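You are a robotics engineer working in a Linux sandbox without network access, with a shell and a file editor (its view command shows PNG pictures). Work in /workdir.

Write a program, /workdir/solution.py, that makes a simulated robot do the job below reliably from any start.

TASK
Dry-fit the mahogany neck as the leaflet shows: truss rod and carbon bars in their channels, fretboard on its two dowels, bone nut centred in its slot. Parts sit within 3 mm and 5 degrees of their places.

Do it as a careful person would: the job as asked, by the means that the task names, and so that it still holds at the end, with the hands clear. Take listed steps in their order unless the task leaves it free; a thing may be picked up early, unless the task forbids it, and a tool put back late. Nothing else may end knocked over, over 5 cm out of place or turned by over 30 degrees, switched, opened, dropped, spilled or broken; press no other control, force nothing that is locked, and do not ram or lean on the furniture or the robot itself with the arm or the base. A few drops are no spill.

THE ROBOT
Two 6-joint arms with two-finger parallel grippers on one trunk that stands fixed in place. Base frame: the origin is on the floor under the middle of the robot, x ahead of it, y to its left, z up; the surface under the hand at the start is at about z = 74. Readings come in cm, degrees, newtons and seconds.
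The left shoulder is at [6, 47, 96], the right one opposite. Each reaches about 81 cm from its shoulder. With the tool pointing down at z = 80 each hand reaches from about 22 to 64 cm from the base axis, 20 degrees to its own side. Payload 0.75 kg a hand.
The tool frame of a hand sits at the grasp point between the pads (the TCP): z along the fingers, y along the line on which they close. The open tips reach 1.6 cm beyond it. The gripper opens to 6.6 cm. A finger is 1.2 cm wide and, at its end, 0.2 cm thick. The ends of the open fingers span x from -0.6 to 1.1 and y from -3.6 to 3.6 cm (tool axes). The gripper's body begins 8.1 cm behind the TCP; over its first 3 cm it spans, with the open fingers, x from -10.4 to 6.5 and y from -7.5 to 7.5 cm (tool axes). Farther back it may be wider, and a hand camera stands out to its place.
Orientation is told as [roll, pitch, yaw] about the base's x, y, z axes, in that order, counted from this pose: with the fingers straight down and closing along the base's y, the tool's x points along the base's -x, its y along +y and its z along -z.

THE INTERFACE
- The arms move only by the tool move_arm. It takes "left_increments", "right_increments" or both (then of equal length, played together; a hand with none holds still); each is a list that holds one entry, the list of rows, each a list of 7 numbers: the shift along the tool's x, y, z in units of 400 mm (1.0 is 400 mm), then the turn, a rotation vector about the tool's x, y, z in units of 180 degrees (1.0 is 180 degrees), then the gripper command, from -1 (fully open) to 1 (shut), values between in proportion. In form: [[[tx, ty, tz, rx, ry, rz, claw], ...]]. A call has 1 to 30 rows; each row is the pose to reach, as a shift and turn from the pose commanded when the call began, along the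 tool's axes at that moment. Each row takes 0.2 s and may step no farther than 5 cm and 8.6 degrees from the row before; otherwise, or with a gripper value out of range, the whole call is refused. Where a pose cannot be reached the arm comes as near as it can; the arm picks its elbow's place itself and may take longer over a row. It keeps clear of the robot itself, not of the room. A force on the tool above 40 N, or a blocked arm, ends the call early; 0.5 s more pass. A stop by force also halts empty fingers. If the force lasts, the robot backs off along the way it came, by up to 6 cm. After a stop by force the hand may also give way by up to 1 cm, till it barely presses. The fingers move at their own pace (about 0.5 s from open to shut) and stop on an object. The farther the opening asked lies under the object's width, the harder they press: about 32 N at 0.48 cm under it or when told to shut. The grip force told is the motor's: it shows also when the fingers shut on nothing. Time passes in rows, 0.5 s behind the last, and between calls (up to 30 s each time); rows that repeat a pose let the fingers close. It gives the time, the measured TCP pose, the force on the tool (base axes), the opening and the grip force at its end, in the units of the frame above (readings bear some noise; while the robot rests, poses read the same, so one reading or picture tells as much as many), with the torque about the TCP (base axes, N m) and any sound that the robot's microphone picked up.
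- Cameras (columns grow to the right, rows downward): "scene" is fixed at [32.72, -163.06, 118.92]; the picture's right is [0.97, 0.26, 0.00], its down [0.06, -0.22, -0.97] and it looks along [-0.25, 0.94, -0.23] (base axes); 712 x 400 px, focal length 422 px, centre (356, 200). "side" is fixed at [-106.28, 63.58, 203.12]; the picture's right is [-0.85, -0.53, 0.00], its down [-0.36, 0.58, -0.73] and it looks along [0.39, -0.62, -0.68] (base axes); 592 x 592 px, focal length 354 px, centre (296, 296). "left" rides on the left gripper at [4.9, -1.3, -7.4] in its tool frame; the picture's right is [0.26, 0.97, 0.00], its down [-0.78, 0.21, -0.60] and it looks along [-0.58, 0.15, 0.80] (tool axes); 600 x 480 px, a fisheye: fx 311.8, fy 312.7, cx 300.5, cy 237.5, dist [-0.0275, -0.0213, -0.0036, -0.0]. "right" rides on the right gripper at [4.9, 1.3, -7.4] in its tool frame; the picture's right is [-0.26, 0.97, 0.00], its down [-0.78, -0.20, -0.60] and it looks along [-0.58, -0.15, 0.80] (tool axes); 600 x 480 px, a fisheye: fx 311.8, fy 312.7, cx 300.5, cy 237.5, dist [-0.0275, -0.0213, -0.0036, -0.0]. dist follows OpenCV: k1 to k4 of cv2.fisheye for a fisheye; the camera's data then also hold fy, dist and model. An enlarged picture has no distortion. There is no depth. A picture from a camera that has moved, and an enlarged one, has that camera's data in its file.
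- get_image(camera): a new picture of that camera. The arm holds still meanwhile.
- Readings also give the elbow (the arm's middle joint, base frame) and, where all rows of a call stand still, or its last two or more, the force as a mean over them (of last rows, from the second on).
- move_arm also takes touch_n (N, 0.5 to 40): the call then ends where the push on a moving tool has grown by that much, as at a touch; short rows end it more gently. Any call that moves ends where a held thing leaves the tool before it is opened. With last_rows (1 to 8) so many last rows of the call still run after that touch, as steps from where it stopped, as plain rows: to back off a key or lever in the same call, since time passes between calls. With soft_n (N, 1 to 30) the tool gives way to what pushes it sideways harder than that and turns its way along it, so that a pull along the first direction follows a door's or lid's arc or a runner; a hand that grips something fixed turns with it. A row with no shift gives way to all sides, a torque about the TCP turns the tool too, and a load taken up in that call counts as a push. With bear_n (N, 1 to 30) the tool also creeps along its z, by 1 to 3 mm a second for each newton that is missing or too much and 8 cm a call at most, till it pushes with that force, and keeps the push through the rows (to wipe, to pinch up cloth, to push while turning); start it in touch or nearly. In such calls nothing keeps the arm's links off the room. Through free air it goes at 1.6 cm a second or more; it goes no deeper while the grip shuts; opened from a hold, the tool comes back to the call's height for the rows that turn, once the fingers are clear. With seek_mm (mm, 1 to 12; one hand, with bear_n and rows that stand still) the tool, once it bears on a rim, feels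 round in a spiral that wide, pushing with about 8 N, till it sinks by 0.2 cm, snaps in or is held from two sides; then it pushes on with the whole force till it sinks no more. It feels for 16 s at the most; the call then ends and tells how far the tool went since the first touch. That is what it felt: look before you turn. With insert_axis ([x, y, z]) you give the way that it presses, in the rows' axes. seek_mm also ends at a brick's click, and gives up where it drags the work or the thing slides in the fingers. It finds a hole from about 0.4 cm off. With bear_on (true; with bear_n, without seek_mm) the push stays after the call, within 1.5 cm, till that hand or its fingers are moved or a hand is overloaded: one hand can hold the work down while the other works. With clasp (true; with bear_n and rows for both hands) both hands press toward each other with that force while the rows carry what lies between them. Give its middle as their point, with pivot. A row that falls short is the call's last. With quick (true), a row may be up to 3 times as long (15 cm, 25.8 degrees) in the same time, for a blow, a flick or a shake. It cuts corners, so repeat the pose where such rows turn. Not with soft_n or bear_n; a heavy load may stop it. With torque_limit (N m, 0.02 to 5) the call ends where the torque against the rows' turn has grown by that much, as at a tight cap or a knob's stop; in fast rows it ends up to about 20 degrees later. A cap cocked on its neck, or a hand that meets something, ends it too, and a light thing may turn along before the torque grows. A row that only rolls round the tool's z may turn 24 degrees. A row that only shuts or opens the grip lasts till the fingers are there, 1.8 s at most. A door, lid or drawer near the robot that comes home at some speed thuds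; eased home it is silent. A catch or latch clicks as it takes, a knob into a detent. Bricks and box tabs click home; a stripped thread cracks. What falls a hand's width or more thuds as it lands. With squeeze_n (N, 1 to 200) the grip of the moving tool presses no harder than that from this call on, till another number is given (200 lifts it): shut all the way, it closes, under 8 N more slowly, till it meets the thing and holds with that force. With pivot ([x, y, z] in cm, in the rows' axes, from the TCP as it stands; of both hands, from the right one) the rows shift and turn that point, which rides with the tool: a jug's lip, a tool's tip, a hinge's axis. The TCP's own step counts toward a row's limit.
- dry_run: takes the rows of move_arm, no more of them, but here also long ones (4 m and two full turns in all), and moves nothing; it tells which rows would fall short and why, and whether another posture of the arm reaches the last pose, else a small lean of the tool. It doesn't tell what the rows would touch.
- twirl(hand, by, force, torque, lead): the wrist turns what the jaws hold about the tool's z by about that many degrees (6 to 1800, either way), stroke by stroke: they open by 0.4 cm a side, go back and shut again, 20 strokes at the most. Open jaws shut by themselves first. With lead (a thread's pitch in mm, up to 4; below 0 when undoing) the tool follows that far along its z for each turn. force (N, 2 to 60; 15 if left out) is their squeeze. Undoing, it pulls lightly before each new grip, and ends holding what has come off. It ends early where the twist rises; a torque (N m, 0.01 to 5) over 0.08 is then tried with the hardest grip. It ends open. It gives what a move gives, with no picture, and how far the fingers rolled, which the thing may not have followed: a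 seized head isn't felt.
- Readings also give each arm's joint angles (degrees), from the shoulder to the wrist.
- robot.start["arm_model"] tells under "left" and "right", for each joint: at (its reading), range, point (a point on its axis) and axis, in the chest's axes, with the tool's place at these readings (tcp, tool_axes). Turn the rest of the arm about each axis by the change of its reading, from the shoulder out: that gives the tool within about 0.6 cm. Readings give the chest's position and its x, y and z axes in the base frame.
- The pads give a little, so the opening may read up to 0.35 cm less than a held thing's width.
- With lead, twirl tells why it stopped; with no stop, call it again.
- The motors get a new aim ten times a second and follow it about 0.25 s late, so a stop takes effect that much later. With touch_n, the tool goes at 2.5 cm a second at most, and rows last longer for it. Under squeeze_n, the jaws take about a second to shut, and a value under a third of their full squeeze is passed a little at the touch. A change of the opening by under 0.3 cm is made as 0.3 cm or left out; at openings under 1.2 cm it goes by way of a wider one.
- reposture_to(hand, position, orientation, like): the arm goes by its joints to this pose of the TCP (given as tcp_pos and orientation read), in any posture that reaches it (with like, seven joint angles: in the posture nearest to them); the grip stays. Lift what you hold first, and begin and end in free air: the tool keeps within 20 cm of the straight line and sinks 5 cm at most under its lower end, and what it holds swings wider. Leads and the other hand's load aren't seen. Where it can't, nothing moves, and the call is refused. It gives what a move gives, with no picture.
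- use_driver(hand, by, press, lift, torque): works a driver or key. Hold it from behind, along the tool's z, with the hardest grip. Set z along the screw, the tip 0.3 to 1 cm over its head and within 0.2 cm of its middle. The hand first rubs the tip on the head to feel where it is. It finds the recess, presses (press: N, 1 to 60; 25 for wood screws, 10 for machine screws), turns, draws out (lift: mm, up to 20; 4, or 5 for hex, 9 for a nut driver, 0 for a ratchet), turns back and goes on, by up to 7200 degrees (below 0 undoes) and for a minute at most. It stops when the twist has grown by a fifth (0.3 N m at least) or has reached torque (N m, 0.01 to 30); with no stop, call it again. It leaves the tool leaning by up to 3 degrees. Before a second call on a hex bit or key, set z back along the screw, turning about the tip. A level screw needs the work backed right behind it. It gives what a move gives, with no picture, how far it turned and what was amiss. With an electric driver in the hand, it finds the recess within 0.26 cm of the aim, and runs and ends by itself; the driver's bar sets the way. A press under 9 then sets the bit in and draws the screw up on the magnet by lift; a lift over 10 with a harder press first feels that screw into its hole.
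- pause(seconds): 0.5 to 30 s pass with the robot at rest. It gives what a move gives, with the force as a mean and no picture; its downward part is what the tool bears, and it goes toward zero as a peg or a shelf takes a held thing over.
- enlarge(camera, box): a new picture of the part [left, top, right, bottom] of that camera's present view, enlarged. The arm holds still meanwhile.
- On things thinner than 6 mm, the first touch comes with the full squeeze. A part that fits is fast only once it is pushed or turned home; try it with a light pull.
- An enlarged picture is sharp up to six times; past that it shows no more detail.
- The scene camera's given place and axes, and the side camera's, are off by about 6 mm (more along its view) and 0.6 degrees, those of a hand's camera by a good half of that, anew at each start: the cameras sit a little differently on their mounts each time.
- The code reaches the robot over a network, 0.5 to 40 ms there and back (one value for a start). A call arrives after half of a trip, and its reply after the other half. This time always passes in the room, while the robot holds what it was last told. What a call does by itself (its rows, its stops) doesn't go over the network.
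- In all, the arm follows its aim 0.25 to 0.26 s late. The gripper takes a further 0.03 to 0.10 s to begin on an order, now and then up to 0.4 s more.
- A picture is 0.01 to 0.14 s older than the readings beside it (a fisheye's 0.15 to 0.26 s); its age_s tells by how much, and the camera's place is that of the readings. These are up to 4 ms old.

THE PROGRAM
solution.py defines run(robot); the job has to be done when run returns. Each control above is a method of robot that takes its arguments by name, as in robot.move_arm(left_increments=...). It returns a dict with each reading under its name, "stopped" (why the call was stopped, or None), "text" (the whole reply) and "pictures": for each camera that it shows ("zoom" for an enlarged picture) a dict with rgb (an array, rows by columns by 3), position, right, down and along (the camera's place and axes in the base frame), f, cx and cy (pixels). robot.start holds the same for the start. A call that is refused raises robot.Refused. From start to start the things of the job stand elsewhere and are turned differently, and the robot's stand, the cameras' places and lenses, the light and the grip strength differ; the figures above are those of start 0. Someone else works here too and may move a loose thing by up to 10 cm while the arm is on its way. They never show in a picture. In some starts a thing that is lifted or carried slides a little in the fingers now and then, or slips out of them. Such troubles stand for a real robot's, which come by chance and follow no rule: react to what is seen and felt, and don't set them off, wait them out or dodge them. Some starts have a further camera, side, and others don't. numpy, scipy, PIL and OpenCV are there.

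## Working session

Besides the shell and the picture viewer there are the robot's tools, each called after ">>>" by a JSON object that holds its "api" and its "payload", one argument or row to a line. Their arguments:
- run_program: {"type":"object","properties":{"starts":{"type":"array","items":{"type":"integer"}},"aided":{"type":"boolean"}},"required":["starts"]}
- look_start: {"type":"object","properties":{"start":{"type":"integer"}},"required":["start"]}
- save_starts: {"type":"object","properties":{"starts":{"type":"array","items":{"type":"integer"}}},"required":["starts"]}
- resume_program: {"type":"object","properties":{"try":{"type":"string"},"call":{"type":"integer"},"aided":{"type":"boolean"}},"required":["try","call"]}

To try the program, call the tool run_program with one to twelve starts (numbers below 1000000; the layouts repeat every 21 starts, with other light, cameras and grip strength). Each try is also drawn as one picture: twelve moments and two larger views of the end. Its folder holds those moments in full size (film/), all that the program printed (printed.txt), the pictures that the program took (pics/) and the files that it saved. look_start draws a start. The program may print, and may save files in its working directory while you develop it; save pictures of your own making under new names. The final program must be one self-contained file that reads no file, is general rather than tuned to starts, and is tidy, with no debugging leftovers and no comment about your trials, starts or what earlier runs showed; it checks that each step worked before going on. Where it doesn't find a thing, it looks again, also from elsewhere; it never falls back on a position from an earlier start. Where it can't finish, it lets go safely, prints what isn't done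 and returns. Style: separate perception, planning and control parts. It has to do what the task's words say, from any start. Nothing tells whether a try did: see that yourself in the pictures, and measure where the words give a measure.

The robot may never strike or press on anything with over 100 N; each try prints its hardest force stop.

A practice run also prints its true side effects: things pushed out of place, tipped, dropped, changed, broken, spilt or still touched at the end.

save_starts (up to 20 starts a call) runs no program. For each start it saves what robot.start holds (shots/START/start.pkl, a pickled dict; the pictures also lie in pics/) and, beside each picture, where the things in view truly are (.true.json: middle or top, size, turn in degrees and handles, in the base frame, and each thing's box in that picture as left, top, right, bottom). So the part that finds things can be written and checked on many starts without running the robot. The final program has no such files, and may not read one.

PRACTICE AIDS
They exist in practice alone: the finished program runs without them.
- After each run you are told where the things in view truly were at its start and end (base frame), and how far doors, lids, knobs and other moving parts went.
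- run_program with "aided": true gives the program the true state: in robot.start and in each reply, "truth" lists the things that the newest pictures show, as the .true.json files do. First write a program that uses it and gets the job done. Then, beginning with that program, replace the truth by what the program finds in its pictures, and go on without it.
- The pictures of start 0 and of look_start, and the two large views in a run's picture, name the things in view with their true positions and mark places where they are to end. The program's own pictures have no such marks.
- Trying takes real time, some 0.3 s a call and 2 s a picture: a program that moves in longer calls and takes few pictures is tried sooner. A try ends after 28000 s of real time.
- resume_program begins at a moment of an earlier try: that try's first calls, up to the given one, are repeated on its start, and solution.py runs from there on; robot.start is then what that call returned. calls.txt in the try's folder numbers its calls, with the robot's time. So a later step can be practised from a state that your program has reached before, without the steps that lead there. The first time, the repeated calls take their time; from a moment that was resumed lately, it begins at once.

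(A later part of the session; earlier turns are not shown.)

```bash
cd /workdir; cat src/60_control.py src/70_workshop.py
```

```text
# ======================================================================================================
# Control: moves a hand in spite of its soft, sticky joints, and takes its pictures
# ======================================================================================================
class Hand:
    """One arm with its gripper and camera."""
    PLAY = np.array([0.22, 0.75, 0.4, 0.2, 0.12, 0.25]) * DEG

    def __init__(self, robot, side):
        start = robot.start
        self.robot, self.side = robot, side
        self.linkage = Linkage(start["arm_model"][side], np.array(start["chest position"]))
        self.calibration = Calibration(self.linkage, np.eye(4))
        self.read(start)
        self.command = self.linkage.forward(self.q)
        self.claw = -1.0
        self.bias = np.array([0, -0.55, 0.2, 0, -0.2, 0]) * DEG
        self.held, self.busy, self.partner, self.adrift = None, False, None, False
        self.told_mount = inverse(self.command) @ View(start["pictures"][side]).reported
        self.mount = self.told_mount

    def read(self, reply):
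        """Takes the joint angles from a reply, refined by its finer reading of the pose."""
        side = self.side
        q = np.array(reply[f"{side}_joint angles"])[JOINTS] * DEG * self.linkage.signs
        turned = Rotation.from_euler("xyz", reply[f"{side}_orientation"], degrees=True).as_matrix()
        told, tool = pose(reply[f"{side}_tcp_pos"], turned @ np.diag([-1.0, 1, -1])), self.linkage.forward(q)
        weights = 1 / spread(0.008, 0.04)
        slopes = np.vstack([self.linkage.jacobian(q) * weights[:, None], np.eye(6) * weights[-1]])
        misses = np.r_[twist_between(tool, told, origin(tool)) * weights, np.zeros(6)]
        self.q = q + np.linalg.lstsq(slopes, misses, rcond=None)[0]
        self.opening, self.squeeze = reply[f"{side}_grip_width"], reply[f"{side}_grasp_force"]

    @property
    def tool(self):
        return self.calibration.tool(self.q)

    def send(self, commands, claws=None, **limit):
        """Plays commanded poses (base frame), with rows put in where a step would be too long.

        A stop is a setback, unless a limit on the force is given.
        """
        rows, last = [], self.command
        for command, claw in zip(commands, [self.claw] * len(commands) if claws is None else claws):
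            rows += [(step, claw) for step in between(last, command, 4.5, 8 * DEG)]
            last = command
        for first in range(0, len(rows), 30):
            poses, grips = zip(*rows[first:first + 30])
            steps = inverse(self.command) @ np.array(poses)
            table = np.column_stack([origin(steps) / 40, rotvec(steps[:, :3, :3]) / np.pi, grips])
            reply = self.robot.move_arm(**{f"{self.side}_increments": [table.tolist()]}, **limit)
            self.command, self.claw = poses[-1], grips[-1]
            self.read(reply)
            self.partner.read(reply)
            halt = reply["stopped"] or next((key for key in reply if "out of reach" in key), None)
            if halt or limit:
                self.note("halt", self, reply)
            if halt:
                self.command, self.adrift = self.linkage.forward(self.q), True
                if limit:
                    return
                raise Trouble(f"the {self.side} arm stopped: {halt}")

    def follow(self, path, free=True):
        """Moves through joint readings, leading each joint by its sag and its friction."""
        commands, last, heading = [], self.q, np.zeros(6)
        for q in path:
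            heading = np.clip(heading + (q - last) / (0.15 * DEG), -1, 1)
            commands.append(q + self.bias + heading * self.PLAY)
            last = q
        self.send(self.linkage.forward(np.array(commands)))
        if free and self.adrift:
            self.command, self.adrift = self.linkage.forward(commands[-1] + self.q - path[-1]), False
        elif free:
            self.bias += np.clip(path[-1] - self.q, -DEG, DEG) * 0.7

    def glide(self, goal, step=1.5, pivot=None, free=True):
        """Moves the tool in a straight line."""
        self.follow(self.calibration.joints(between(self.tool, goal, step, 4 * DEG, pivot)), free)

    def rise(self, height, up=Z):
        """Draws the tool back in a straight line, slowly at first, as far as the arm can follow."""
        steps = np.minimum(np.cumsum(np.minimum(0.15 * 2.0 ** np.arange(16), 1.5)), height)
        path = self.calibration.joints(shifted(self.tool, np.outer(np.unique(steps), up)))
        self.follow(path, free=False)

    def nudge(self, shifts, **limit):
        """Plays plain shifts from the present command; unlike turns, they leave the wrist's joints at rest."""
        self.send(shifted(self.command, np.array(shifts) @ self.calibration.mounting()[:3, :3]), **limit)

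    def push(self, depth, force):
        """Goes straight down, by no more than the depth, till it pushes with the force."""
        self.nudge(np.outer(np.linspace(0, depth, 26)[1:], -Z), touch_n=force)

    def settle(self, marks, targets, slack, up=Z, tries=14, first=1):
        """Lands again and again in the same way, correcting its aim, till points of the tool meet their targets."""
        back = self.calibration.mounting()[:3, :3].T
        aside = back.T @ np.cross(Z, unit(origin(self.command) - self.linkage.shoulder))
        path = np.array([rise * up - off * aside for rise, off in
                         ((1.2, 0.1), (2.4, 0.6), (2.4, 0.6), (1.6, 0.3), (0.8, 0), (0.4, 0), (0.2, 0), (0, 0))])
        for attempt in range(tries + 1):
            tool = self.tool
            misses = (targets - carry(tool, marks)) / slack
            self.note("land", attempt, misses * slack)
            if attempt >= first and abs(misses).max() < 1 + 0.08 * attempt:
                return True
            if attempt == tries:
                return False
            slopes = point_slopes(carry(tool, marks) - origin(tool)) / np.ravel(slack)[:, None]
            damping = np.diag(spread(1.0, 0.25) ** -2)
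            twist = np.linalg.solve(slopes.T @ slopes + damping, slopes.T @ misses.ravel())
            twist *= 1 if attempt < 2 or abs(misses).max() > 5 else 0.5
            aim = twisted(self.command, (twist.reshape(2, 3) @ back.T).ravel(), origin(self.command))
            self.send(shifted(aim, path @ back.T))

    def note(self, *what):
        pass

    def rest(self):
        self.send([self.command] * 2)

    def grip(self, opening):
        claw = float(np.clip(1 - 2 * opening / FULL_OPENING, -1, 1))
        if claw != self.claw:
            self.send([self.command] * 4, [claw] * 4)

    def picture(self, box=None):
        """A view, placed by the calibration; with a box, an enlarged one."""
        reply = self.robot.enlarge(camera=self.side, box=box) if box else self.robot.get_image(camera=self.side)
        view = View(reply["pictures"]["zoom" if box else self.side])
        view.q = self.q = self.linkage.inverse(view.reported @ inverse(self.told_mount))
        view.fingers = [solid.at(inverse(self.mount)) for solid in finger_solids(self.opening)]
        view.place = self.calibration.tool(view.q) @ self.mount
        return view

    def zoom(self, wide, spot, radius):
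        """Enlarges the part of the wide view that shows so many cm around a spot."""
        half = float(np.clip(radius * wide.focal / norm(spot - wide.eye), 50, 150))
        centre = np.clip(wide.pixels(spot), half, (wide.width - half, wide.height - half))
        return self.picture([*map(float, centre - half), *map(float, centre + half)])
# ======================================================================================================
# The workshop: both hands, what is known of the bench, and how that knowledge is got
# ======================================================================================================
class Workshop:
    """The two hands and what is known of the things on the bench."""
    SURVEY = (((0, 24), (0, 0)), ((-17, 27), (-11, 6)), ((-16, 8), (-12, -4)), ((-13, 18), (10, 0)),
              ((-10, -4), (0, -3)), ((9, 4), (-2, -4)), ((10, 26), (0, 8)), ((10, 16), (-14, 0)))

    def __init__(self, robot):
        self.hands = [Hand(robot, "right"), Hand(robot, "left")]
        self.hands[0].partner, self.hands[1].partner = self.hands[::-1]
        self.parts = [Part(kind) for kind in KINDS for _ in kind.goals]
        self.leaflet = leaflet_solid(np.array([(15, -35, 0), (15, 35, 0)]))
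        self.stands = {}
        self.surveys = 0

    def solids(self, *without):
        """All known bodies on the bench, but for the given parts or the neck."""
        things = [(NECK, pose())] * (NECK not in without) + list(self.stands.items())
        things += [(part.shape, part.place) for part in self.parts if part.place is not None and part not in without]
        return [self.leaflet, *HARDWARE_TRAY, *(solid for shape, place in things for solid in shape.solids_at(place))]

    def park(self, hand):
        """Takes an empty hand up and back to its own side."""
        home, route = home_posture(hand), None
        if hand.calibration.tools and norm(hand.q - home) > 5 * DEG:
            hand.rise(max(0.1, 9 - origin(hand.tool)[2]))
            route = plan_route(hand, hand.calibration.tool(home), self.solids(), hand.partner)
        hand.follow(joint_steps(hand.q, home) if route is None else route)
        hand.grip(FULL_OPENING)

    def go(self, hand, *goals):
        """Moves a hand to the first of the tool poses that it can get to; if need be, free hands make way first."""
        for idle in (None, *(free for free in (hand.partner, hand) if not free.busy)):
            if idle:
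                self.park(idle)
            routes = (plan_route(hand, goal, self.solids(hand.held), hand.partner) for goal in goals)
            route = next((route for route in routes if route is not None), None)
            if route is not None:
                return hand.follow(route)
        self.note("noway", hand, goals)
        raise Trouble(f"there is no way for the {hand.side} hand")

    def look(self, hand, spots=()):
        """Takes a wide picture and enlargements of (spot, radius), and finds the hand's true pose from the neck."""
        other = hand.partner
        arm = gripper_solids(other.tool, other.opening)
        wide = hand.picture()
        wide.screens = arm
        views = [wide] + [hand.zoom(wide, np.array(spot, float), radius) for spot, radius in spots
                          if wide.shows(spot + np.array([0 * Z, X, -X, Y, -Y]) * radius / 3, 25).sum() > 1]
        for view in views:
            view.screens = [solid.grown(0.06) for solid in self.solids(NECK)] + arm
        tool, doubt = hand.calibration.tool(wide.q), hand.calibration.doubt(wide.q)
        error = np.sqrt(np.trace(doubt[:3, :3]) + np.trace(doubt[3:, 3:]) * wide.eye[2] ** 2)
        fit = fit_shape(views, NECK, pose(), 4 * doubt, narrowing(0.3), origin(tool))
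        if error > 0.45 or fit.quality < 0.6:
            guess = search_neck(wide, pose(), 2 + min(2 * error, 4), np.arange(-4, 4.1, 1), (-3, 0, 3), 0.15)
            second = fit_shape(views, NECK, guess, 4 * doubt + np.diag(spread(0.5, 1) ** 2), narrowing(0.5), origin(tool))
            fit = max(fit, second, key=lambda fit: fit.quality)
        self.note("look", hand, views, fit, error)
        if fit.quality > 0.55 and fit.count > 120:
            covariance = np.linalg.inv(fit.information + np.diag(spread(3, 6) ** -2))
            hand.calibration.learn(wide.q, inverse(fit.place) @ tool, covariance)
            for view in views:
                view.place = inverse(fit.place) @ view.place
        for view in views:
            view.screens = arm
        return views

    def note(self, *what):
        pass

    def calibrate_camera(self, hand):
        """Finds the camera's true place on the hand from the fingertips in its picture."""
        wide = hand.picture()
        tips = [hand.zoom(wide, point(hand.tool, (0.3, y, 1.0)), 1.7) for y in (-3.3, 3.3)]
        for view in tips:
            view.place, view.fingers = pose(), []
        shape = Shape([], fingertip_edges(hand.opening), fuzz=0.001)
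        for shift in sorted(itertools.product(signed(1), signed(1), signed(0.7, 1.4, 2.1)), key=norm):
            guess = shifted(inverse(hand.told_mount), np.multiply(shift, (0.45, 0.45, 1)))
            fit = fit_shape(tips, shape, guess, spread((0.4, 0.4, 0.8), 0.4), narrowing(0.6), 0 * Z)
            if fit.support > 0.85:
                hand.mount = inverse(fit.place)
                self.note("mount", twist_between(hand.told_mount, hand.mount, origin(hand.mount)), shift, fit.support)
                return True
        return False

    def sight_neck(self, hand, guesses, shift, closely):
        """Starts the hand's calibration afresh from a search for the neck; returns the fit."""
        wide, fits = hand.picture(), []
        for guess in guesses:
            guess = search_neck(wide, guess, shift, np.arange(-15, 15.1, 1.5), (-3, 0, 3), 0.3)
            guess = search_neck(wide, guess, 3, np.arange(-2, 2.1, 0.5), (-2, -1, 0, 1, 2), 0.15)
            fits.append(fit_shape([wide], NECK, guess, spread(1.5, 3), narrowing(0.6), wide.eye))
            if fits[-1].quality > 0.75:
                break
        fit = max(fits, key=lambda fit: fit.support + fit.quality)
        if closely:
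            spots = [point(fit.place, (0, y, NECK_TOP)) for y in ((13, 26) if self.end_of(hand) > 0 else (-29, -22))]
            views = [wide] + [hand.zoom(wide, spot, 7) for spot in spots]
            fit = fit_shape(views, NECK, fit.place, spread(1.5, 3), narrowing(0.6), wide.eye)
        self.note("first", hand, [wide], fit)
        if fit.support > 0.55 and fit.count > 100:
            neck = inverse(hand.calibration.mounting()) @ fit.place
            seen = inverse(fit.place) @ hand.calibration.tool(wide.q)
            level = pose((*origin(neck)[:2], 74), turn(np.arctan2(neck[1, 0], neck[0, 0]), Z))
            hand.calibration = Calibration(hand.linkage, inverse(level))
            hand.calibration.learn(wide.q, seen, np.diag(spread(0.2, 0.4) ** 2))
        return fit

    def find_neck(self, hand):
        """Ties the hand's camera to its fingertips, and the arm to the neck."""
        side = np.sign(hand.linkage.shoulder[1])
        for x, y, lean in ((40, 16, 14), (44, 24, 20), (36, 8, 6), (40, 32, 12), (46, 12, 22), (30, 20, 0)):
            hand.calibration = Calibration(hand.linkage, pose())
            tool = pose((x, side * y - 8, 98), turn(np.pi - lean * DEG, Y))
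            hand.follow(joint_steps(hand.q, hand.linkage.inverse(tool)))
            hand.rest()
            if not self.calibrate_camera(hand):
                continue
            self.sight_neck(hand, [pose((53, -10, 74), turn(heading, Z)) for heading in (0, np.pi)], 24, False)
            if not hand.calibration.tools:
                continue
            self.view_from(hand, np.array([-2, 21 * self.end_of(hand) - 3, NECK_TOP]), 28 * Z)
            fit = self.sight_neck(hand, [pose()], 12, True)
            if fit.quality > 0.65 and fit.cross_count > 25:
                return
        hand.calibration = Calibration(hand.linkage, pose())
        raise Trouble("the neck was not found")

    def end_of(self, hand):
        """+1 for the hand at the neck's head, -1 for the one at its heel."""
        return np.sign(hand.linkage.shoulder[1] * hand.calibration.base[1, 1])

    def view_from(self, hand, spot, offset):
        """Brings the hand's camera near to a place beside a spot, and turns it to the spot."""
        other = hand.partner
        options = viewpoints(hand, spot, self.solids(), other, [other.q])
        options.sort(key=lambda option: option[2] + norm(option[0] - spot - offset) / 3)
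        hand.grip(FULL_OPENING)
        self.go(hand, *(tool for _, tool, _ in options[:5]))
        hand.rest()

    def survey(self):
        """Pictures of the whole bench, each place from several sides, and from other sides at each call."""
        views, swing = [], turn(self.surveys * 100 * DEG, Z)
        self.surveys += 1
        for hand in self.hands:
            self.park(hand.partner)
            if not hand.calibration.tools:
                self.find_neck(hand)
            mirror = (1, self.end_of(hand), 1)
            for place, offset in self.SURVEY:
                spot = np.array([*place, 0.0]) * mirror
                self.view_from(hand, spot, swing @ (*offset, 27) * mirror)
                views += self.look(hand, [(spot + 6 * Y, 11), (spot - 6 * Y, 11)])
        return views

    def take_stock(self):
        """Finds the stands and every part that is not seated."""
        views = self.survey()
        loose = [part for part in self.parts if part.goal is None]
        for view in views:
            view.screens = NECK.solids[:3]
        chart = Chart(views)
        self.leaflet = chart.leaflet() or self.leaflet
        chart.erase(self.leaflet)
        for shape, yaws in ((BLOCK, np.arange(0, 90, 3)), (ROD_REST, np.arange(-90, 90, 2))):
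            for score, place in chart.search(shape, [UPRIGHT], yaws, [0], 4, [])[:1]:
                if score > 0.55 and place[2, 3] + shape.corners[:, 2].min() < 0.35:
                    self.stands[shape] = fit_shape(near_views(views, shape, place), shape, place,
                                                   spread((0.5, 0.5, 0.2), (0.05, 0.05, 3)), narrowing(0.4)).place
        earlier = {part: part.place for part in loose}
        for part in loose:
            part.place = None
        for kind in (BOARD_KIND, ROD_KIND, BAR_KIND, NUT_KIND, DOWEL_KIND):
            if kind is NUT_KIND:
                sticks = [carry(part.place, np.outer((-0.5, 0.5), part.shape.size * Y)) for part in self.parts
                          if part.kind in (ROD_KIND, BAR_KIND) and part.place is not None]
                for view in views:
                    view.screens = NECK.solids[:3]
                chart = Chart(views, sticks)
                chart.erase(self.leaflet)
            for part in (part for part in loose if part.kind is kind):
                part.place = self.identify(kind, chart, views, earlier[part])
                self.note("found", part)
                if kind is BOARD_KIND and BOARD_REST not in self.stands and part.place is not None:
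                    self.stands[BOARD_REST] = pose(origin(part.place) * (1, 1, 0), levelled(part.place))

    def identify(self, kind, chart, views, earlier):
        """The pose of one more part of a kind, or None."""
        solids = self.solids()
        supports = solids + [box((-40, 40), (-50, 50), (0, 1.4))] * (kind is BOARD_KIND)
        found = chart.search(kind.shape, kind.attitudes, kind.yaws, kind.tilts, 12 if kind.long else 40, solids)
        if kind is BOARD_KIND:
            found = chart.search(kind.shape, kind.attitudes, kind.yaws, kind.tilts, 4, supports) + found
        guesses = [place for score, place in found[:5] if score > 0.15] + [earlier] * (earlier is not None)
        candidates = []
        for guess in guesses:
            for view in views:
                view.screens = solids
            fit = fit_shape(near_views(views, kind.shape, guess), kind.shape, guess, kind.doubt, narrowing(0.4))
            others = self.solids(NECK)
            if clearance(origin(fit.place), others) > 0.1 and clearance(carry(fit.place, kind.shape.wires), others) > -0.25:
                candidates.append((fit.quality * min(1, fit.count / 30) + chart.scores(kind.shape.probes, fit.place), fit))
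        for merit, fit in sorted(candidates, key=lambda entry: -entry[0])[:3]:
            self.note("candidate", kind, merit, fit)
            if not kind.long and merit > 0.5:
                fit = self.inspect(kind, fit.place)
            if fit.quality > 0.6 and merit > (0.9 if kind.long else 0.5):
                return fit.place
        return None

    def inspect(self, kind, place):
        """Fits a small part to close pictures from two sides."""
        hand = min(self.hands, key=lambda hand: norm(point(hand.calibration.mounting(), hand.linkage.shoulder) - origin(place)))
        self.park(hand.partner)
        views = []
        for offset in ((-14, 0, 20), (0, 16 * self.end_of(hand), 19)):
            self.view_from(hand, origin(place), np.array(offset))
            views += self.look(hand, [(origin(place), 4)])
        for view in views:
            view.screens = self.solids()
        fit = fit_shape(views, kind.shape, place, 2 * kind.doubt, narrowing(0.7))
        self.note("inspect", hand, views, fit, kind)
        return fit if fit.count > 30 else Fit(place, fit.information)

    def measure(self, worker, part, marks, slack, doubt, pivot, others=()):
        """Fits a part to fresh pictures, the other hand's from two sides and the worker's own.

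        It is sought where it is thought to be, at the other poses, and if held, where it may have slid to.
        """
        kind, observer, looks = part.kind, worker.partner, []
        spots = [(spot, 3.5) for spot in carry(part.place, marks[:2 if kind.long else 1])]
        observer.grip(FULL_OPENING)
        for tools in best_viewpoints(observer, worker, kind.shape, part.place, marks, slack, self.solids(part)):
            with suppress(Trouble):
                self.go(observer, *tools)
                observer.rest()
                looks.append((worker.q, self.look(observer, spots)))
        views = self.look(worker, spots + [(point(worker.tool, TIP), 3.5)] * kind.long)
        for then, earlier in looks:
            creep = worker.tool @ inverse(worker.calibration.tool(then)) if worker.held is part else pose()
            for view in earlier:
                view.place = creep @ view.place
            views += earlier
        for view in views:
            view.screens = view.screens + self.solids(part)
        guess = worker.tool @ part.hold if worker.held is part else part.place
        fit = max((fit_shape(views, kind.shape, place, doubt, narrowing(0.5), pivot) for place in (guess, *others)),
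                  key=lambda fit: fit.merit)
        for twist in kind.slips if worker.held is part and fit.quality < 0.7 else ():
            slid = worker.tool @ twisted(part.hold, twist, TIP)
            fit = max(fit, fit_shape(views, kind.shape, slid, doubt, narrowing(0.5), pivot), key=lambda fit: fit.merit)
            if fit.quality > 0.85:
                break
        self.note("measure", worker, views, fit, part)
        if fit.quality < 0.5 or fit.count < 15:
            raise Trouble(f"the {kind.name} is not where it should be")
        part.place = fit.place
        if worker.held is part:
            part.hold = inverse(worker.tool) @ part.place
```

```bash
cd /workdir; cat src/80_job.py; cat hooks.py; cat build.py sub.py brief.sh log.sh
```

```text
# ======================================================================================================
# The job: takes each part to its seat, and checks every step
# ======================================================================================================
class Fitter(Workshop):
    """Fits the parts in the leaflet's order."""
    TOLERANCE = 0.2
    PATIENCE = 12

    def pick(self, part, transfer):
        """Takes a part and lifts it clear."""
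        hand, grasp, kind = transfer.hand, transfer.grasp, part.kind
        part.place, part.width = transfer.start, grasp["width"]
        up = way_out(part.place @ grasp["tool"])
        self.go(hand, shifted(part.place @ grasp["tool"], 3.5 * up))
        hand.busy = True
        hand.grip(roomy_width(part.place @ grasp["tool"], part.width, self.solids(part)))
        marks = point(grasp["tool"], TIP) + np.outer((0, 0.2, -0.2), kind.shape.axis * kind.shape.size)
        self.measure(hand, part, marks, [(0.06, 0.06, 0.04), (0.1, 0.2, 0.1), (0.1, 0.2, 0.1)], kind.doubt, origin(part.place))
        tool = part.place @ grasp["tool"]
        if finger_room(tool, part.width, self.solids(part)) < -0.1:
            raise Trouble(f"there is no room to grip the {kind.name}")
        tips = np.array([(x, side * hand.opening / 2, TIP_Z) for x in TIP_X for side in (-1, 1)])
        above = 0.9 + part.width * abs(tool[2, 1])
        hand.glide(shifted(tool, above * up))
        hand.settle(tips, carry(tool, tips) + above * up, np.full(tips.shape, 0.1), up)
        hand.nudge(np.outer(np.linspace(0, -above, 5)[1:], up))
        hand.settle(tips, carry(tool, tips), np.tile((0.08, 0.08, 0.05), (4, 1)), up, first=0)
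        slip = twist_between(inverse(grasp["tool"]), inverse(hand.tool) @ part.place, TIP) * (1, 0, 1, 0, 1, 0)
        hand.grip(0)
        hand.held, part.hold, part.home = part, twisted(inverse(grasp["tool"]), slip, TIP), part.place
        self.note("gripped", hand, part)
        self.check_grip(hand)
        hand.rise(2.5, up)
        self.check_grip(hand)

    def check_grip(self, hand):
        part = hand.held
        if hand.opening < max(0.6 * part.width - 0.1, part.width - 1):
            hand.held = None
            raise Trouble(f"the {part.kind.name} is not in the fingers")

    def measure_held(self, hand, marks):
        part, turned = hand.held, np.kron(np.eye(2), hand.tool[:3, :3])
        self.check_grip(hand)
        part.place = hand.tool @ part.hold
        doubt = turned @ np.diag(spread((0.3, 0.08, 0.3), (2, 4, 2)) ** 2) @ turned.T
        self.measure(hand, part, marks, part.kind.slack, doubt, point(hand.tool, TIP))

    def release(self, hand):
        part, hand.held = hand.held, None
        part.place = hand.tool @ part.hold
        hand.grip(open_width(part.width))
        hand.rise(3.5, way_out(hand.tool))

    def marks(self, hand, kind, goal):
        """A kind's marks; of a long one, the first is at the end that the other hand sees best."""
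        marks = np.array(kind.marks, float)
        if kind.long and point(goal, marks[0])[1] * self.end_of(hand) > point(goal, marks[1])[1] * self.end_of(hand):
            marks[:2] = marks[1::-1]
        return marks

    def offsets(self, part, goal, marks):
        offsets = carry(part.place, marks) - carry(goal, marks)
        self.note("offsets", part, offsets)
        return offsets

    def hover(self, hand, place, marks, height, scale):
        """Settles the held part so far above a place."""
        part = hand.held
        hand.settle(carry(part.hold, marks), carry(place, marks) + height * Z, scale * np.array(part.kind.slack))

    def line_up(self, hand, place, marks):
        """Brings the held part close above a place, till the pictures agree that it is there."""
        part = hand.held
        for _ in range(3):
            hand.glide(shifted(place, 0.7 * Z) @ inverse(part.hold))
            self.hover(hand, place, marks, 0.35, 3)
            expected = part.hold
            self.measure_held(hand, marks)
            if norm(carry(part.hold, marks) - carry(expected, marks)).max() < (0.45 if part.kind.long else 0.25):
                return

    def set_down(self, hand, place):
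        """Lays the held part on a free place."""
        part = hand.held
        marks = self.marks(hand, part.kind, place)
        self.go(hand, shifted(place, 2 * Z) @ inverse(part.hold))
        self.check_grip(hand)
        with suppress(Trouble):
            self.measure_held(hand, marks)
        hand.glide(shifted(place, 0.9 * Z) @ inverse(part.hold))
        self.hover(hand, place, marks, 0.5, 3)
        hand.nudge(np.outer(np.arange(1, 8) * 0.1, -Z))
        self.release(hand)

    def room_to_sink(self, hand, goal):
        """How far the held part can go down to its goal before the fingers touch something."""
        part = hand.held
        grip = point(inverse(part.hold), TIP)
        drop = max(0, point(part.place, grip)[2] - point(goal, grip)[2])
        return drop - min(drop, release_height(shifted(hand.tool, -drop * Z), part.width, self.solids(part), drop))

    def rock_in(self, hand, goal, marks, onward):
        """Rocks a part down if it has found its seat; tells whether it will drop into place when it is let go."""
        part, kind = hand.held, hand.held.kind
        self.measure_held(hand, marks)
        offsets = self.offsets(part, goal, marks)
        for _ in range(2 if offsets[0, 2] < kind.seat - 0.15 and abs(offsets[0] @ kind.across) < 0.25 else 0):
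            slide = onward * (0.3 - offsets[0] @ onward) * (kind.backoff > 0)
            hand.nudge(zigzag(kind.across, slide, self.room_to_sink(hand, goal) + 0.25))
            self.measure_held(hand, marks)
            offsets = self.offsets(part, goal, marks)
            highest = max(0.2, kind.seat / 2)
            if np.all(offsets[:2, 2] < (highest, kind.seat + 0.75 if kind.backoff else highest)):
                if abs(offsets[:2, :2]).max() < 0.25:
                    return True
        return False

    def drive_in(self, hand, goal, marks):
        """Pushes a dowel on if it has found its hole, and tells so. Deep in the hole it is felt, not seen."""
        part, hold = hand.held, hand.held.hold
        with suppress(Trouble):
            self.measure_held(hand, marks)
        felt = origin(hand.tool @ hold)[2] - origin(goal)[2]
        self.note("felt", felt)
        if felt < part.kind.seat - 0.5:
            part.hold, part.place = hold, hand.tool @ hold
        elif self.offsets(part, goal, marks)[0, 2] > part.kind.seat - 0.15:
            return False
        hand.push(self.room_to_sink(hand, goal) + 1.0, 15)
        self.offsets(Part(part.kind, hand.tool @ part.hold), goal, marks)
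        return True

    def seat(self, hand, goal):
        """Offers the held part to its seat, one end first if it is long, till it is so far in that it can be let go."""
        part = hand.held
        kind, marks = part.kind, self.marks(hand, part.kind, goal)
        lead = point(goal, marks[0])
        along = unit(lead - point(goal, marks[1]))
        onward = Y if kind is ROD_KIND else along
        entry = twisted(goal, np.r_[kind.seat * Z - kind.backoff * onward, np.cross(Z, along) * kind.lean * DEG], lead)
        self.go(hand, shifted(entry, 1.5 * Z) @ inverse(part.hold))
        self.measure_held(hand, marks)
        for attempt in range(7):
            self.line_up(hand, entry, marks)
            aside, shifts = feeling(kind.across, attempt)
            self.hover(hand, shifted(entry, aside), marks, 0.15, 1)
            self.offsets(Part(kind, hand.tool @ part.hold), entry, marks)
            hand.nudge(shifts)
            if self.drive_in(hand, goal, marks) if kind is DOWEL_KIND else self.rock_in(hand, goal, marks, onward):
                return self.release(hand)
            hand.rise(kind.seat + 0.8)
        raise Trouble(f"the {kind.name} does not go in")

    def press(self, part, mark, force):
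        """Pushes a part down with shut fingers, above one of its marks."""
        spot = point(part.place, (*(0.9 * mark[:2]), part.shape.size[2] / 2))
        hand, tool = plan_press(self.hands, spot, self.solids(part))
        self.go(hand, shifted(tool, 3 * Z))
        hand.grip(0)
        self.look(hand)
        tips = np.array([(x, 0, TIP_Z) for x in TIP_X])
        hand.glide(shifted(tool, Z))
        hand.settle(tips, carry(tool, tips) + 0.4 * Z, np.full(tips.shape, 0.07))
        hand.push(1.2 + force / 12, force)
        hand.rise(3.5)
        hand.grip(2)
        return hand

    def confirm(self, hand, part, goal):
        """Looks whether a part that was let go sits at its goal, and presses it home if it stands proud."""
        kind = part.kind
        for force in (15, 25, 35, 40, None) if kind is DOWEL_KIND else (8, 15, 25, None):
            marks, last, part.place = self.marks(hand, kind, goal), part.place, goal
            hand.busy = True
            self.measure(hand, part, marks, kind.slack, kind.doubt, origin(goal), [last])
            hand.busy = False
            offsets = self.offsets(part, goal, marks)
            if abs(offsets).max() < self.TOLERANCE:
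                part.goal = goal
                return
            if force is None or abs(offsets[:, :2]).max() > 0.3:
                break
            hand = self.press(part, marks[offsets[:2, 2].argmax()], force)
        raise Trouble(f"the {kind.name} is not seated")

    def free_goals(self, kind):
        taken = [origin(part.goal) for part in self.parts if part.kind is kind and part.goal is not None]
        return [goal for goal in kind.goals if all(norm(origin(goal) - spot) > 0.5 for spot in taken)]

    def plan(self, part, start, goal, seat=None, limit=25.0):
        seat = part.kind.seat if seat is None else seat
        return plan_transfer(self.hands, part.kind, start, goal, self.solids(part), seat, limit)

    def relay(self, part, goals, limit):
        """Moves a part to a place from which a goal costs less than the limit; tells whether there was one."""
        for place in itertools.islice(resting_places(part, self.stands.get(ROD_REST), self.solids(part)), 40):
            if any(self.plan(part, place, goal, limit=limit).hand for goal in goals):
                transfer = self.plan(part, part.place, place, seat=0)
                if transfer.hand:
                    self.note("plan", part, transfer)
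                    self.pick(part, transfer)
                    self.set_down(transfer.hand, transfer.goal)
                    part.place, transfer.hand.busy = place, False
                    return True
        return False

    def advance(self, kind):
        """Seats one part of a kind, or makes that easier: by clearing it of small parts, or by a relay."""
        self.note("state")
        loose = [part for part in self.parts if part.goal is None and part.place is not None]
        goals = self.free_goals(kind)
        options = [(self.plan(part, part.place, goal), part) for part in loose if part.kind is kind for goal in goals]
        if not options:
            raise Trouble(f"the {kind.name} was not found")
        transfer, part = min(options, key=lambda option: option[0].cost)
        for small in (small for small in loose if kind.long and not small.kind.long):
            if clearance(carry(small.place, small.shape.wires), part.shape.solids_at(part.place)) < 0.3:
                if self.relay(small, small.kind.goals, 25):
                    return
        if transfer.cost > 4 and self.relay(part, goals, min(25, transfer.cost - 1.5)):
            return
        self.note("plan", part, transfer)
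        if not transfer.hand:
            raise Trouble(f"the {kind.name} is out of reach")
        self.pick(part, transfer)
        self.seat(transfer.hand, transfer.goal)
        self.confirm(transfer.hand, part, transfer.goal)

    def put_back(self, hand):
        """Frees a hand: its part goes back to where it was, or else to any free place."""
        part = hand.held
        others = resting_places(part, self.stands.get(ROD_REST), self.solids(part))
        for place in (part.home, *itertools.islice(others, 0, 60, 4)):
            with suppress(Trouble):
                hand.rise(1.5)
                self.set_down(hand, place)
            if not hand.held:
                return

    def let_go(self):
        """Puts down what the hands hold, and takes them away."""
        for hand in self.hands:
            if hand.held:
                self.put_back(hand)
            if hand.held:
                self.release(hand)
            hand.busy = False
        for hand in self.hands:
            with suppress(Trouble):
                self.park(hand)

    def work(self):
        """Does the job, and takes stock anew after each setback; returns the kinds that are left undone."""
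        for _ in range(self.PATIENCE):
            try:
                self.take_stock()
                for kind in KINDS:
                    while self.free_goals(kind):
                        self.advance(kind)
                break
            except Trouble as trouble:
                print(f"Setback: {trouble}.")
            finally:
                self.let_go()
        return [kind for kind in KINDS if self.free_goals(kind)]


def run(robot):
    undone = Fitter(robot).work()
    print("Not fitted: " + ", ".join(kind.name for kind in undone) + "." if undone else "All parts are seated.")
import sys,pickle,time,os,traceback
sys.stdout=open('out.txt','w',buffering=1)
np.set_printoptions(precision=2,suppress=True,linewidth=200)
cv2.setNumThreads(1)
try:
    import ctypes
        for _n in('scipy_openblas_set_num_threads64_','scipy_openblas_set_num_threads','openblas_set_num_threads'):
            if hasattr(ctypes.CDLL(_l),_n):getattr(ctypes.CDLL(_l),_n)(1)
except Exception as _e:print(_e)
T0=time.time();os.makedirs('dbg',exist_ok=True);NOTE=[0]
def _l(v,n=2):return '['+' '.join('%g'%(round(x,n)+0) for x in np.ravel(v))+']'
def _tw(t):return _l(t[:3])+_l(t[3:]/DEG,1)
def _pp(p):return '(%.2f %.2f %.2f) y%.1f p%.1f r%.1f'%(*origin(p),np.arctan2(-p[0,1],p[1,1])/DEG,np.arcsin(p[2,1].clip(-1,1))/DEG,np.arcsin(-p[2,0].clip(-1,1))/DEG) if p is not None else 'None'
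def _vd(v):return vars(v)|dict(screens=[(s.corners,s.planes) for s in v.screens],fingers=[f.corners for f in v.fingers])
def _say(*a):
    if LAND[0]:print();LAND[0]=0
    print(f'[{NOTE[0]:3d} c{CALLS[0]} {time.time()-T0:.0f}s]',*a)
def _note(self,kind,*a):
    if kind=='land':
        k,m=a
        if k==0:print('      land',end='')
        print(' %.0f'%(abs(m[:,:2]).max()*100)+'/%.0f'%(m[np.abs(m[:,2]).argmax(),2]*100),end='');LAND[0]=1;return
    if kind=='state':
        pickle.dump(dict(hands=[{k:v for k,v in vars(h).items() if k not in('robot','partner','linkage','calibration','held')}|dict(cal={k:v for k,v in vars(h.calibration).items() if k!='linkage'}) for h in self.hands],parts=[(p.place,p.goal) for p in self.parts],leaflet=self.leaflet.corners,stands=[self.stands.get(s) for s in(BLOCK,ROD_REST,BOARD_REST)],surveys=self.surveys),open(f'dbg/state_{CALLS[0]}.pkl','wb'));return
    if kind=='noway':
        h,G=a;_say('NOWAY',h.side,'q',(h.q/DEG).round(),'other',(h.partner.q/DEG).round(),[(h.calibration.joints(g)/DEG).round().tolist() for g in G[:2]],origin(G[0]) if G else '');return
    if LAND[0]:print();LAND[0]=0
    NOTE[0]+=1
    if kind in('look','first'):
        hand,views,fit=a[:3];t=tw(twist_between(np.eye(4),fit.place,origin(hand.tool)))
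        _say(f'  {kind} {hand.side} n{len(views)} sup {fit.support:.2f}/{fit.count} x {fit.cross_support:.2f}/{fit.cross_count} d',t,np.round(a[3:],2),'eye',views[0].eye.round(0))
    elif kind in('measure','inspect'):
        hand,views,fit,p=a;k=p if kind=='inspect' else p.kind
        d=_tw(twist_between(p.place,fit.place,origin(p.place))) if kind=='measure' else ''
        _say(f'{kind} {k.name} sup {fit.support:.2f}/{fit.count} x {fit.cross_support:.2f}/{fit.cross_count}',_pp(fit.place),'d',d,'w %.2f'%hand.opening,_true(k,fit.place))
        pickle.dump(dict(views=[_vd(v) for v in views],place=fit.place,kind=k.name,guess=getattr(p,'place',None)),open(f'dbg/{NOTE[0]:03d}.pkl','wb'))
    elif kind=='mount':_say('mount',_tw(a[0]),a[1:])
    elif kind=='found':_say('found',a[0].kind.name,_pp(a[0].place))
    elif kind=='candidate':_say('  cand',a[0].name,'%.2f q%.2f/%d'%(a[1],a[2].quality,a[2].count),_pp(a[2].place))
    elif kind=='plan':
        p,t=a
        if not t.hand:return _say('plan',p.kind.name,'NONE')
        g=t.grasp['tool'];J=t.hand.calibration.joints
        _say('plan',p.kind.name,t.hand.side,'cost %.1f'%t.cost,'tip',_l(point(g,TIP)),'z',_l(g[:3,2]),'y',_l(g[:3,1]),'q',_l(J(t.start@g)/DEG,0),_l(J(t.goal@g)/DEG,0),'to',_pp(t.goal).split(' p')[0])
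    elif kind=='gripped':_say('gripped %.2f %.0fN'%(a[0].opening,a[0].squeeze))
    elif kind=='sunk':
        h,p,g,stop=a;_say('sunk stop %.2f'%stop,'by readings',(carry(h.tool@p.hold,p.kind.marks)-carry(g,p.kind.marks)).round(2).tolist())
    elif kind=='offsets':
        p,o=a;_say('OFFSETS' if p.hold is not None else 'hover',*map(_l,o))
    elif kind=='halt':_say('HALT',a[0].side,(a[1]['stopped'] or '')[11:95],a[1][a[0].side+'_ft_force'],[k for k in a[1] if 'reach' in k],'tip',_l(point(a[0].tool,TIP)))
    else:_say(kind,*a)
LAND=[0];CALLS=[0]
Workshop.note=_note;Hand.note=_note;Fitter.PATIENCE=3
class _Robot:
    def __init__(s,r):s._r=r;s.start=r.start;s.Refused=r.Refused
    def __getattr__(s,n):
        CALLS[0]+=1;f=getattr(s._r,n)
        def g(**k):
            r=f(**k);t=r.get('truth')
            if t and r.get('pictures'):_truth(t)
            return r
        return g
TR={};NECK0=[]
def _truth(t):
    t=t['things'] if isinstance(t,dict) else t
    for nm in('truss rod','carbon bar','black dowel','dotted fretboard','top nut','mahogany neck'):
        L=[e for e in t if e['name'].endswith(nm)]
        if L:TR[nm]=(CALLS[0],L)
    if not NECK0 and 'mahogany neck' in TR:NECK0.append(TR['mahogany neck'][1][0])
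def _true(k,place):
    L=[v for n,v in TR.items() if n.endswith(k.name)]
    if not L or 'mahogany neck' not in TR:return ''
    n=TR['mahogany neck'][1][0];c=np.array(n['centre']);R=turn(-(n['yaw']+90)*DEG,Z)
    P=[(R@(e['centre']-c)+(0,0,c[2]-74),e) for e in L[0][1]];p,e=min(P,key=lambda x:norm(x[0]-origin(place)))
    m=c-NECK0[0]['centre']
    return 'T%s y%d t%d'%(_l(p,1),e['yaw']-n['yaw'],e['tilt'])+(' old' if CALLS[0]-L[0][0]>3 else '')+(' NECK%s %d'%(_l(m,1),n['yaw']-NECK0[0]['yaw']) if abs(m).max()>.15 or n['yaw']!=NECK0[0]['yaw'] else '')
_run=run
_init=Workshop.__init__;_stock0=Workshop.take_stock
def _resume(path):
    "dev: continue from a pickled state (file runs/RUN/dbg/state_CALL.pkl)"
    S=pickle.load(open(path,'rb'));CALLS[0]=int(path.split('_')[-1][:-4])
    def init(self,robot):
        robot.start=pickle.load(open(os.path.dirname(path)+'/start.pkl','rb'));_init(self,robot)
        for h,d in zip(self.hands,S['hands']):vars(h.calibration).update(d.pop('cal'));vars(h).update(d)
        for p,(a,b) in zip(self.parts,S['parts']):p.place,p.goal=a,b
        self.leaflet=Solid(S['leaflet']);self.stands={s:p for s,p in zip((BLOCK,ROD_REST,BOARD_REST),S['stands']) if p is not None};self.surveys=S['surveys']
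    def stock(self):Workshop.take_stock=_stock0
    Workshop.__init__=init;Workshop.take_stock=stock
def run(robot):
    robot=_Robot(robot)
    if robot.start.get('truth'):_truth(robot.start['truth'])
    if 'arm_model' not in robot.start or CALLS[0] or os.path.exists('/workdir/resume.txt'):_resume(open('/workdir/resume.txt').read().strip())
    else:pickle.dump(robot.start,open('dbg/start.pkl','wb'))
    try:_run(robot)
    except Exception:print();print(traceback.format_exc())
    _say('END')
import sys,glob
# build.py            -> final solution.py
# build.py dev [exp]  -> with dev hooks (and an experiment's run())
s='\n\n'.join(open(f).read().rstrip('\n')+'\n' for f in sorted(glob.glob('/workdir/src/*.py')))
if len(sys.argv)>1:
    s+='\n\n'+open('/workdir/devlib.py').read()+'\n'+open('/workdir/hooks.py').read()
    for f in sys.argv[2:]:s+='\n'+open(f).read()
open('/workdir/solution.py','w').write(s)
import glob
def F(k):return glob.glob(f'/workdir/src/{k}*')[0] if k[0].isdigit() else '/workdir/'+k
def sub(k,a,b,n=1):
    f=F(k);s=open(f).read();assert a in s,(f,a);open(f,'w').write(s.replace(a,b,n))
def cut(k,a,b,new):
    "replace from marker a up to (not including) marker b; b=None -> end"
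    f=F(k);s=open(f).read();i=s.index(a);j=len(s) if b is None else s.index(b,i+1);open(f,'w').write(s[:i]+new+s[j:])
def add(k,new):open(F(k),'a').write(new)
#!/bin/bash
# brief.sh run start : one line per step
grep -E "plan|OFFS|Setb|HALT|NOWAY|gripped|None|Trace|Error|END|seated|Not fit" runs/$1_start$2/out.txt | sed -E 's/^\[ *([0-9]+) c([0-9]+) [0-9]+s\] OFFSETS/ o\1/; s/^\[.*\] gripped/ g/' | cut -c1-${3:-175} | awk '/^ [og]/{printf "%s",$0;next}{printf "\n%s\n",$0}' | grep -v '^$'
#!/bin/bash
# log.sh run start [from-pattern] [width]
sed -n "/${3:-plan}/,\$p" runs/$1_start$2/out.txt | grep -v "  look " | cut -c1-${4:-170}
```

```bash
cd /workdir; cat mock.py; cat devlib.py; cat exp/skip.py
```

```text
# offline logic test: python3 mock.py START [exp file]   (ideal arms, truth instead of fits, no contact)
import sys,os,glob,pickle,json,time
ST=int(sys.argv[1]);D=f'/tmp/mock/x_start{ST}';os.makedirs(D,exist_ok=True);os.chdir(D)
for _f in sorted(glob.glob('/workdir/src/*.py')):exec(compile(open(_f).read(),_f,'exec'))
exec(open('/workdir/devlib.py').read())
exec(compile(open('/workdir/hooks.py').read().replace("sys.stdout=open('out.txt','w',buffering=1)","").replace('pickle.dump(','(lambda *a:0)('),'hooks.py','exec'))
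for _f in sys.argv[2:]:
    if _f.endswith('.py'):exec(compile(open('/workdir/'+_f).read(),_f,'exec'))
LAY=json.load(open('/workdir/exp/layouts.json'))[str(ST%21)]
NK=pose((*LAY['neck'],74));BACK=inverse(NK)
class Refused(Exception):pass
class Robot:
    Refused=Refused
    def __init__(s):
        s.start=pickle.load(open(f'/workdir/shots/{ST%21}/start.pkl','rb'));s.calls=0;s.t=0;s.pics=0
        s.H={k:Hand(s,k) for k in('left','right')};s.cmd={k:h.command for k,h in s.H.items()};s.w={k:6.6 for k in s.H};s.held={}
        s.things=[[k,np.array(p)] for k in KINDS for p in LAY[k.name]]
    def tool(s,k):return BACK@s.cmd[k]
    def reply(s):
        r=dict(stopped=None)
        for k,h in s.H.items():
            q=h.linkage.inverse(s.cmd[k]);a=np.zeros(7);a[JOINTS]=q/DEG*h.linkage.signs;c=h.linkage.forward(q)
            r|={k+'_joint angles':a,k+'_tcp_pos':origin(c),k+'_orientation':Rotation.from_matrix(c[:3,:3]@np.diag([-1.,1,-1])).as_euler('xyz',degrees=True),k+'_grip_width':s.w[k],k+'_grasp_force':30.*(k in s.held),k+'_ft_force':[0,0,0]}
            if norm(origin(c)-origin(s.cmd[k]))>.3:r['out of reach']=1
        return r
    def move_arm(s,**kw):
        s.calls+=1
        for k in s.H:
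            if k+'_increments' not in kw:continue
            rows=np.array(kw[k+'_increments'][0]);s.t+=len(rows)*.2+.5;r=rows[-1];assert len(rows)<=30
            s.cmd[k]=s.cmd[k]@pose(r[:3]*40,turn(1.,r[3:6]*np.pi));w=3.3*(1-r[6]);T=s.tool(k)
            if k in s.held:
                th,hold,wd=s.held[k];th[1]=T@hold
                for g in th[0].goals:
                    g=min((g@y for y in th[0].symmetries),key=lambda p:norm(twist_between(p,th[1],origin(p))*[1,1,1,3,3,3]))
                    o=carry(th[1],th[0].marks)-carry(g,th[0].marks)
                    if abs(o[:,:2]).max()<1 and o[:,2].min()<th[0].seat-.1:th[1]=shifted(g,Z*max(0,o[:,2].min()))
                if w>wd:
                    del s.held[k]
                    for g in th[0].goals:
                        if norm(origin(g)-origin(th[1]))<1.5:th[1]=min((g@y for y in th[0].symmetries),key=lambda p:norm(twist_between(p,th[1],origin(p))))
            elif w<s.w[k]:
                for th in s.things:
                    pts=carry(inverse(th[1])@T,[(x,y,z) for x in np.linspace(*TIP_X,5) for y in np.arange(-3.3,3.3,.05) for z in(1.55,1.3)])
                    ins=th[0].shape.solids[0].distance(pts)<0
                    if ins.any():
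                        y=carry(inverse(T)@th[1],pts[ins])[:,1];wd=np.ptp(y)+.05
                        if wd>w and abs(y).max()<s.w[k]/2+.05:
                            th[1]=shifted(th[1],-T[:3,1]*(y.max()+y.min())/2);s.held[k]=th,inverse(T)@th[1],wd-.1
            s.w[k]=s.held[k][2] if k in s.held else w
        return s.reply()
    def reposture_to(s,hand,position,orientation,**kw):
        s.cmd[hand]=pose(position,Rotation.from_euler('xyz',orientation,degrees=True).as_matrix()@np.diag([-1.,1,-1]));return s.reply()
    def pic(s,k,zoom):
        s.pics+=1;c=s.cmd[k]@s.H[k].told_mount;p=dict(s.start['pictures'][k],position=origin(c),right=c[:3,0],down=c[:3,1],along=c[:3,2]);return p
    def get_image(s,camera):return dict(pictures={camera:s.pic(camera,0)})
    def enlarge(s,camera,box):return dict(pictures=dict(zoom=s.pic(camera,1)))
Hand.PLAY=Hand.PLAY*0
R=Robot()
def fit_shape(views,shape,guess,doubt,reaches,pivot=None):
    if shape is NECK:return Fit(pose(),np.eye(6)*1e5,1,500,1,50)
    c=[p@y for k,p in R.things if k.shape is shape for y in k.symmetries]
    p=min(c,key=lambda p:norm(twist_between(guess,p,origin(guess))*[1,1,1,3,3,3]));ok=float(norm(origin(p)-origin(guess))<2.5)
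    return Fit(p if ok else guess,np.eye(6)*1e4,ok,300,ok,20)
def search_neck(view,guess,*a):return guess
def _stock(self,*a,**k):
    for h in self.hands:
        if not h.calibration.tools:
            h.bias*=0;h.calibration=Calibration(h.linkage,BACK);h.calibration.learn(h.q,BACK@h.linkage.forward(h.q),np.eye(6)*1e-6);self.park(h)
    self.leaflet=leaflet_solid(np.array(LAY['leaflet']))
    self.stands={BLOCK:np.array(LAY['block']),ROD_REST:np.array(LAY['rod rest']),BOARD_REST:np.array(LAY['board rest'])}
    for k in KINDS:
        free=[p for kk,p in R.things if kk is k and not any(q.goal is not None and norm(origin(q.goal)-origin(p))<.5 for q in self.parts)]
        for part,p in zip([q for q in self.parts if q.kind is k and q.goal is None],free):part.place=p
Workshop.take_stock=_stock
if 'quiet' in sys.argv:
    _n0=_note
    def _note(self,kind,*a):
        if kind not in('look','land','measure','offsets','sunk','gripped','found'):_n0(self,kind,*a)
    Workshop.note=_note;Hand.note=_note
_run(R)
print('MOCK',ST,'calls',R.calls,'pics',R.pics,'t %.0f'%R.t,'seated',[int(any(norm(origin(g)-origin(p))<.01 for g in k.goals)) for k,p in R.things])
np.set_printoptions(precision=3,suppress=True,linewidth=190)
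def dot_at(im,u,col,r=1.2):
    if np.all(abs(u)<5000):cv2.circle(im,tuple(int(v) for v in np.round(u*16)),int(r*16),col,-1,cv2.LINE_AA,4)
def canvas(view):return np.ascontiguousarray(view.picture['rgb'][...,::-1]).copy()
def draw(view,shape,place,im=None,reach=.06):
    im=canvas(view) if im is None else im
    m=match_edges(view,shape,place,reach)
    if not len(m.points):return im
    ok=m.found&(abs(m.misses(place))<3*np.hypot(.4*m.pixel,.012))
    for u,k in zip(view.pixels(carry(place,m.points)),ok):dot_at(im,u,(0,255,0) if k else(255,0,255),1.3)
    return im
def wire(view,solids,im=None,col=(0,255,255)):
    im=canvas(view) if im is None else im
    for s in solids:
        for u in view.pixels(s.wires(.15)):dot_at(im,u,col,.7)
    return im
def sheet(ims,cols=4,size=400,out='/workdir/v/a.png'):
    o=[]
    for i in ims:
        s=size/max(i.shape[:2]);i=cv2.resize(i,None,fx=s,fy=s,interpolation=cv2.INTER_AREA if s<1 else cv2.INTER_CUBIC);o.append(i)
    h=max(i.shape[0] for i in o);w=max(i.shape[1] for i in o)
    o=[cv2.copyMakeBorder(i,0,h-i.shape[0],0,w-i.shape[1],0) for i in o]
    while len(o)%cols:o.append(o[0]*0)
    cv2.imwrite(out,np.vstack([np.hstack(o[k:k+cols]) for k in range(0,len(o),cols)]))
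def label(im,t):
    cv2.putText(im,t,(4,22),0,.7,(0,0,0),4);cv2.putText(im,t,(4,22),0,.7,(0,255,255),1);return im
def tw(t):return np.r_[t[:3],t[3:]/DEG]
def load_survey(d):
    S=pickle.load(open(glob.glob(f'/workdir/runs/{d}*/survey.pkl')[0],'rb'));V=[]
    for e in S['views']:
        v=View(e['picture']);vars(v).update(e);v.fingers=[Solid(c) for c in e['fingers']];V.append(v)
    return S,V
def part_ortho(V,place,xs,ys,z,cell,maxres=.06):
    import warnings;warnings.simplefilter('ignore')
    G0=plane_grid(xs,ys,z,cell);GG=carry(place,G0.reshape(-1,3)).reshape(G0.shape);out=[];FF=[finger_free(v) for v in V]
    for k in range(0,GG.shape[1],200):
        G=GG[:,k:k+200];st=[np.full(G.shape,np.nan,np.float32)]
        C=G[::5,::5]
        for v,ff in zip(V,FF):
            res=norm(C-v.eye)/v.focal/(unit(v.eye-C)@place[:3,2])
            if not((res<maxres)&(res>0)).any():continue
            ok=v.shows(C.reshape(-1,3)).reshape(C.shape[:2])&(res<maxres)&(res>0)
            if not ok.any():continue
            px=v.pixels(G).astype(np.float32)
            ok=np.kron(ok,np.ones((5,5),bool))[:G.shape[0],:G.shape[1]]&(cv2.remap(ff,px,None,cv2.INTER_NEAREST)>0)
            c=v.colours(px,.3);c[~ok]=np.nan;st.append(c)
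        out.append(np.nanmedian(np.array(st),0))
    return np.nan_to_num(np.hstack(out)).clip(0,255).astype(np.uint8)[...,::-1].copy()
def ticks(im,xs,ys,cell):
    for y in range(int(np.ceil(ys[0])),int(ys[1])+1):
        c=int(round((y-ys[0])/cell));cv2.line(im,(c,0),(c,7),(255,255,0));cv2.putText(im,str(y),(c+2,16),0,.35,(255,0,0),1)
    for x in range(int(np.ceil(xs[0])),int(xs[1])+1):
        c=int(round((x-xs[0])/cell));cv2.line(im,(0,c),(7,c),(255,255,0));cv2.putText(im,str(x),(8,c+3),0,.35,(255,0,0),1)
    return im
def _solid(c,p):
    s=object.__new__(Solid);s.corners,s.planes=c,p;return s
def load_dbg(d,n):
    S=pickle.load(open(glob.glob(f'/workdir/runs/{d}*/dbg/{n:03d}.pkl')[0],'rb'));V=[]
    for e in S['views']:
        v=View(e['picture']);vars(v).update(e);v.fingers=[Solid(c) for c in e['fingers']];v.screens=[_solid(*s) for s in e['screens']];V.append(v)
    return V,S['place'],[k for k in KINDS if k.name==S['kind']][0],S
KINDS_ALL=KINDS
_fg=Fitter.free_goals
Fitter.free_goals=lambda s,k:[] if k in(ROD_KIND,BAR_KIND) else _fg(s,k)
Fitter.PATIENCE=2
```

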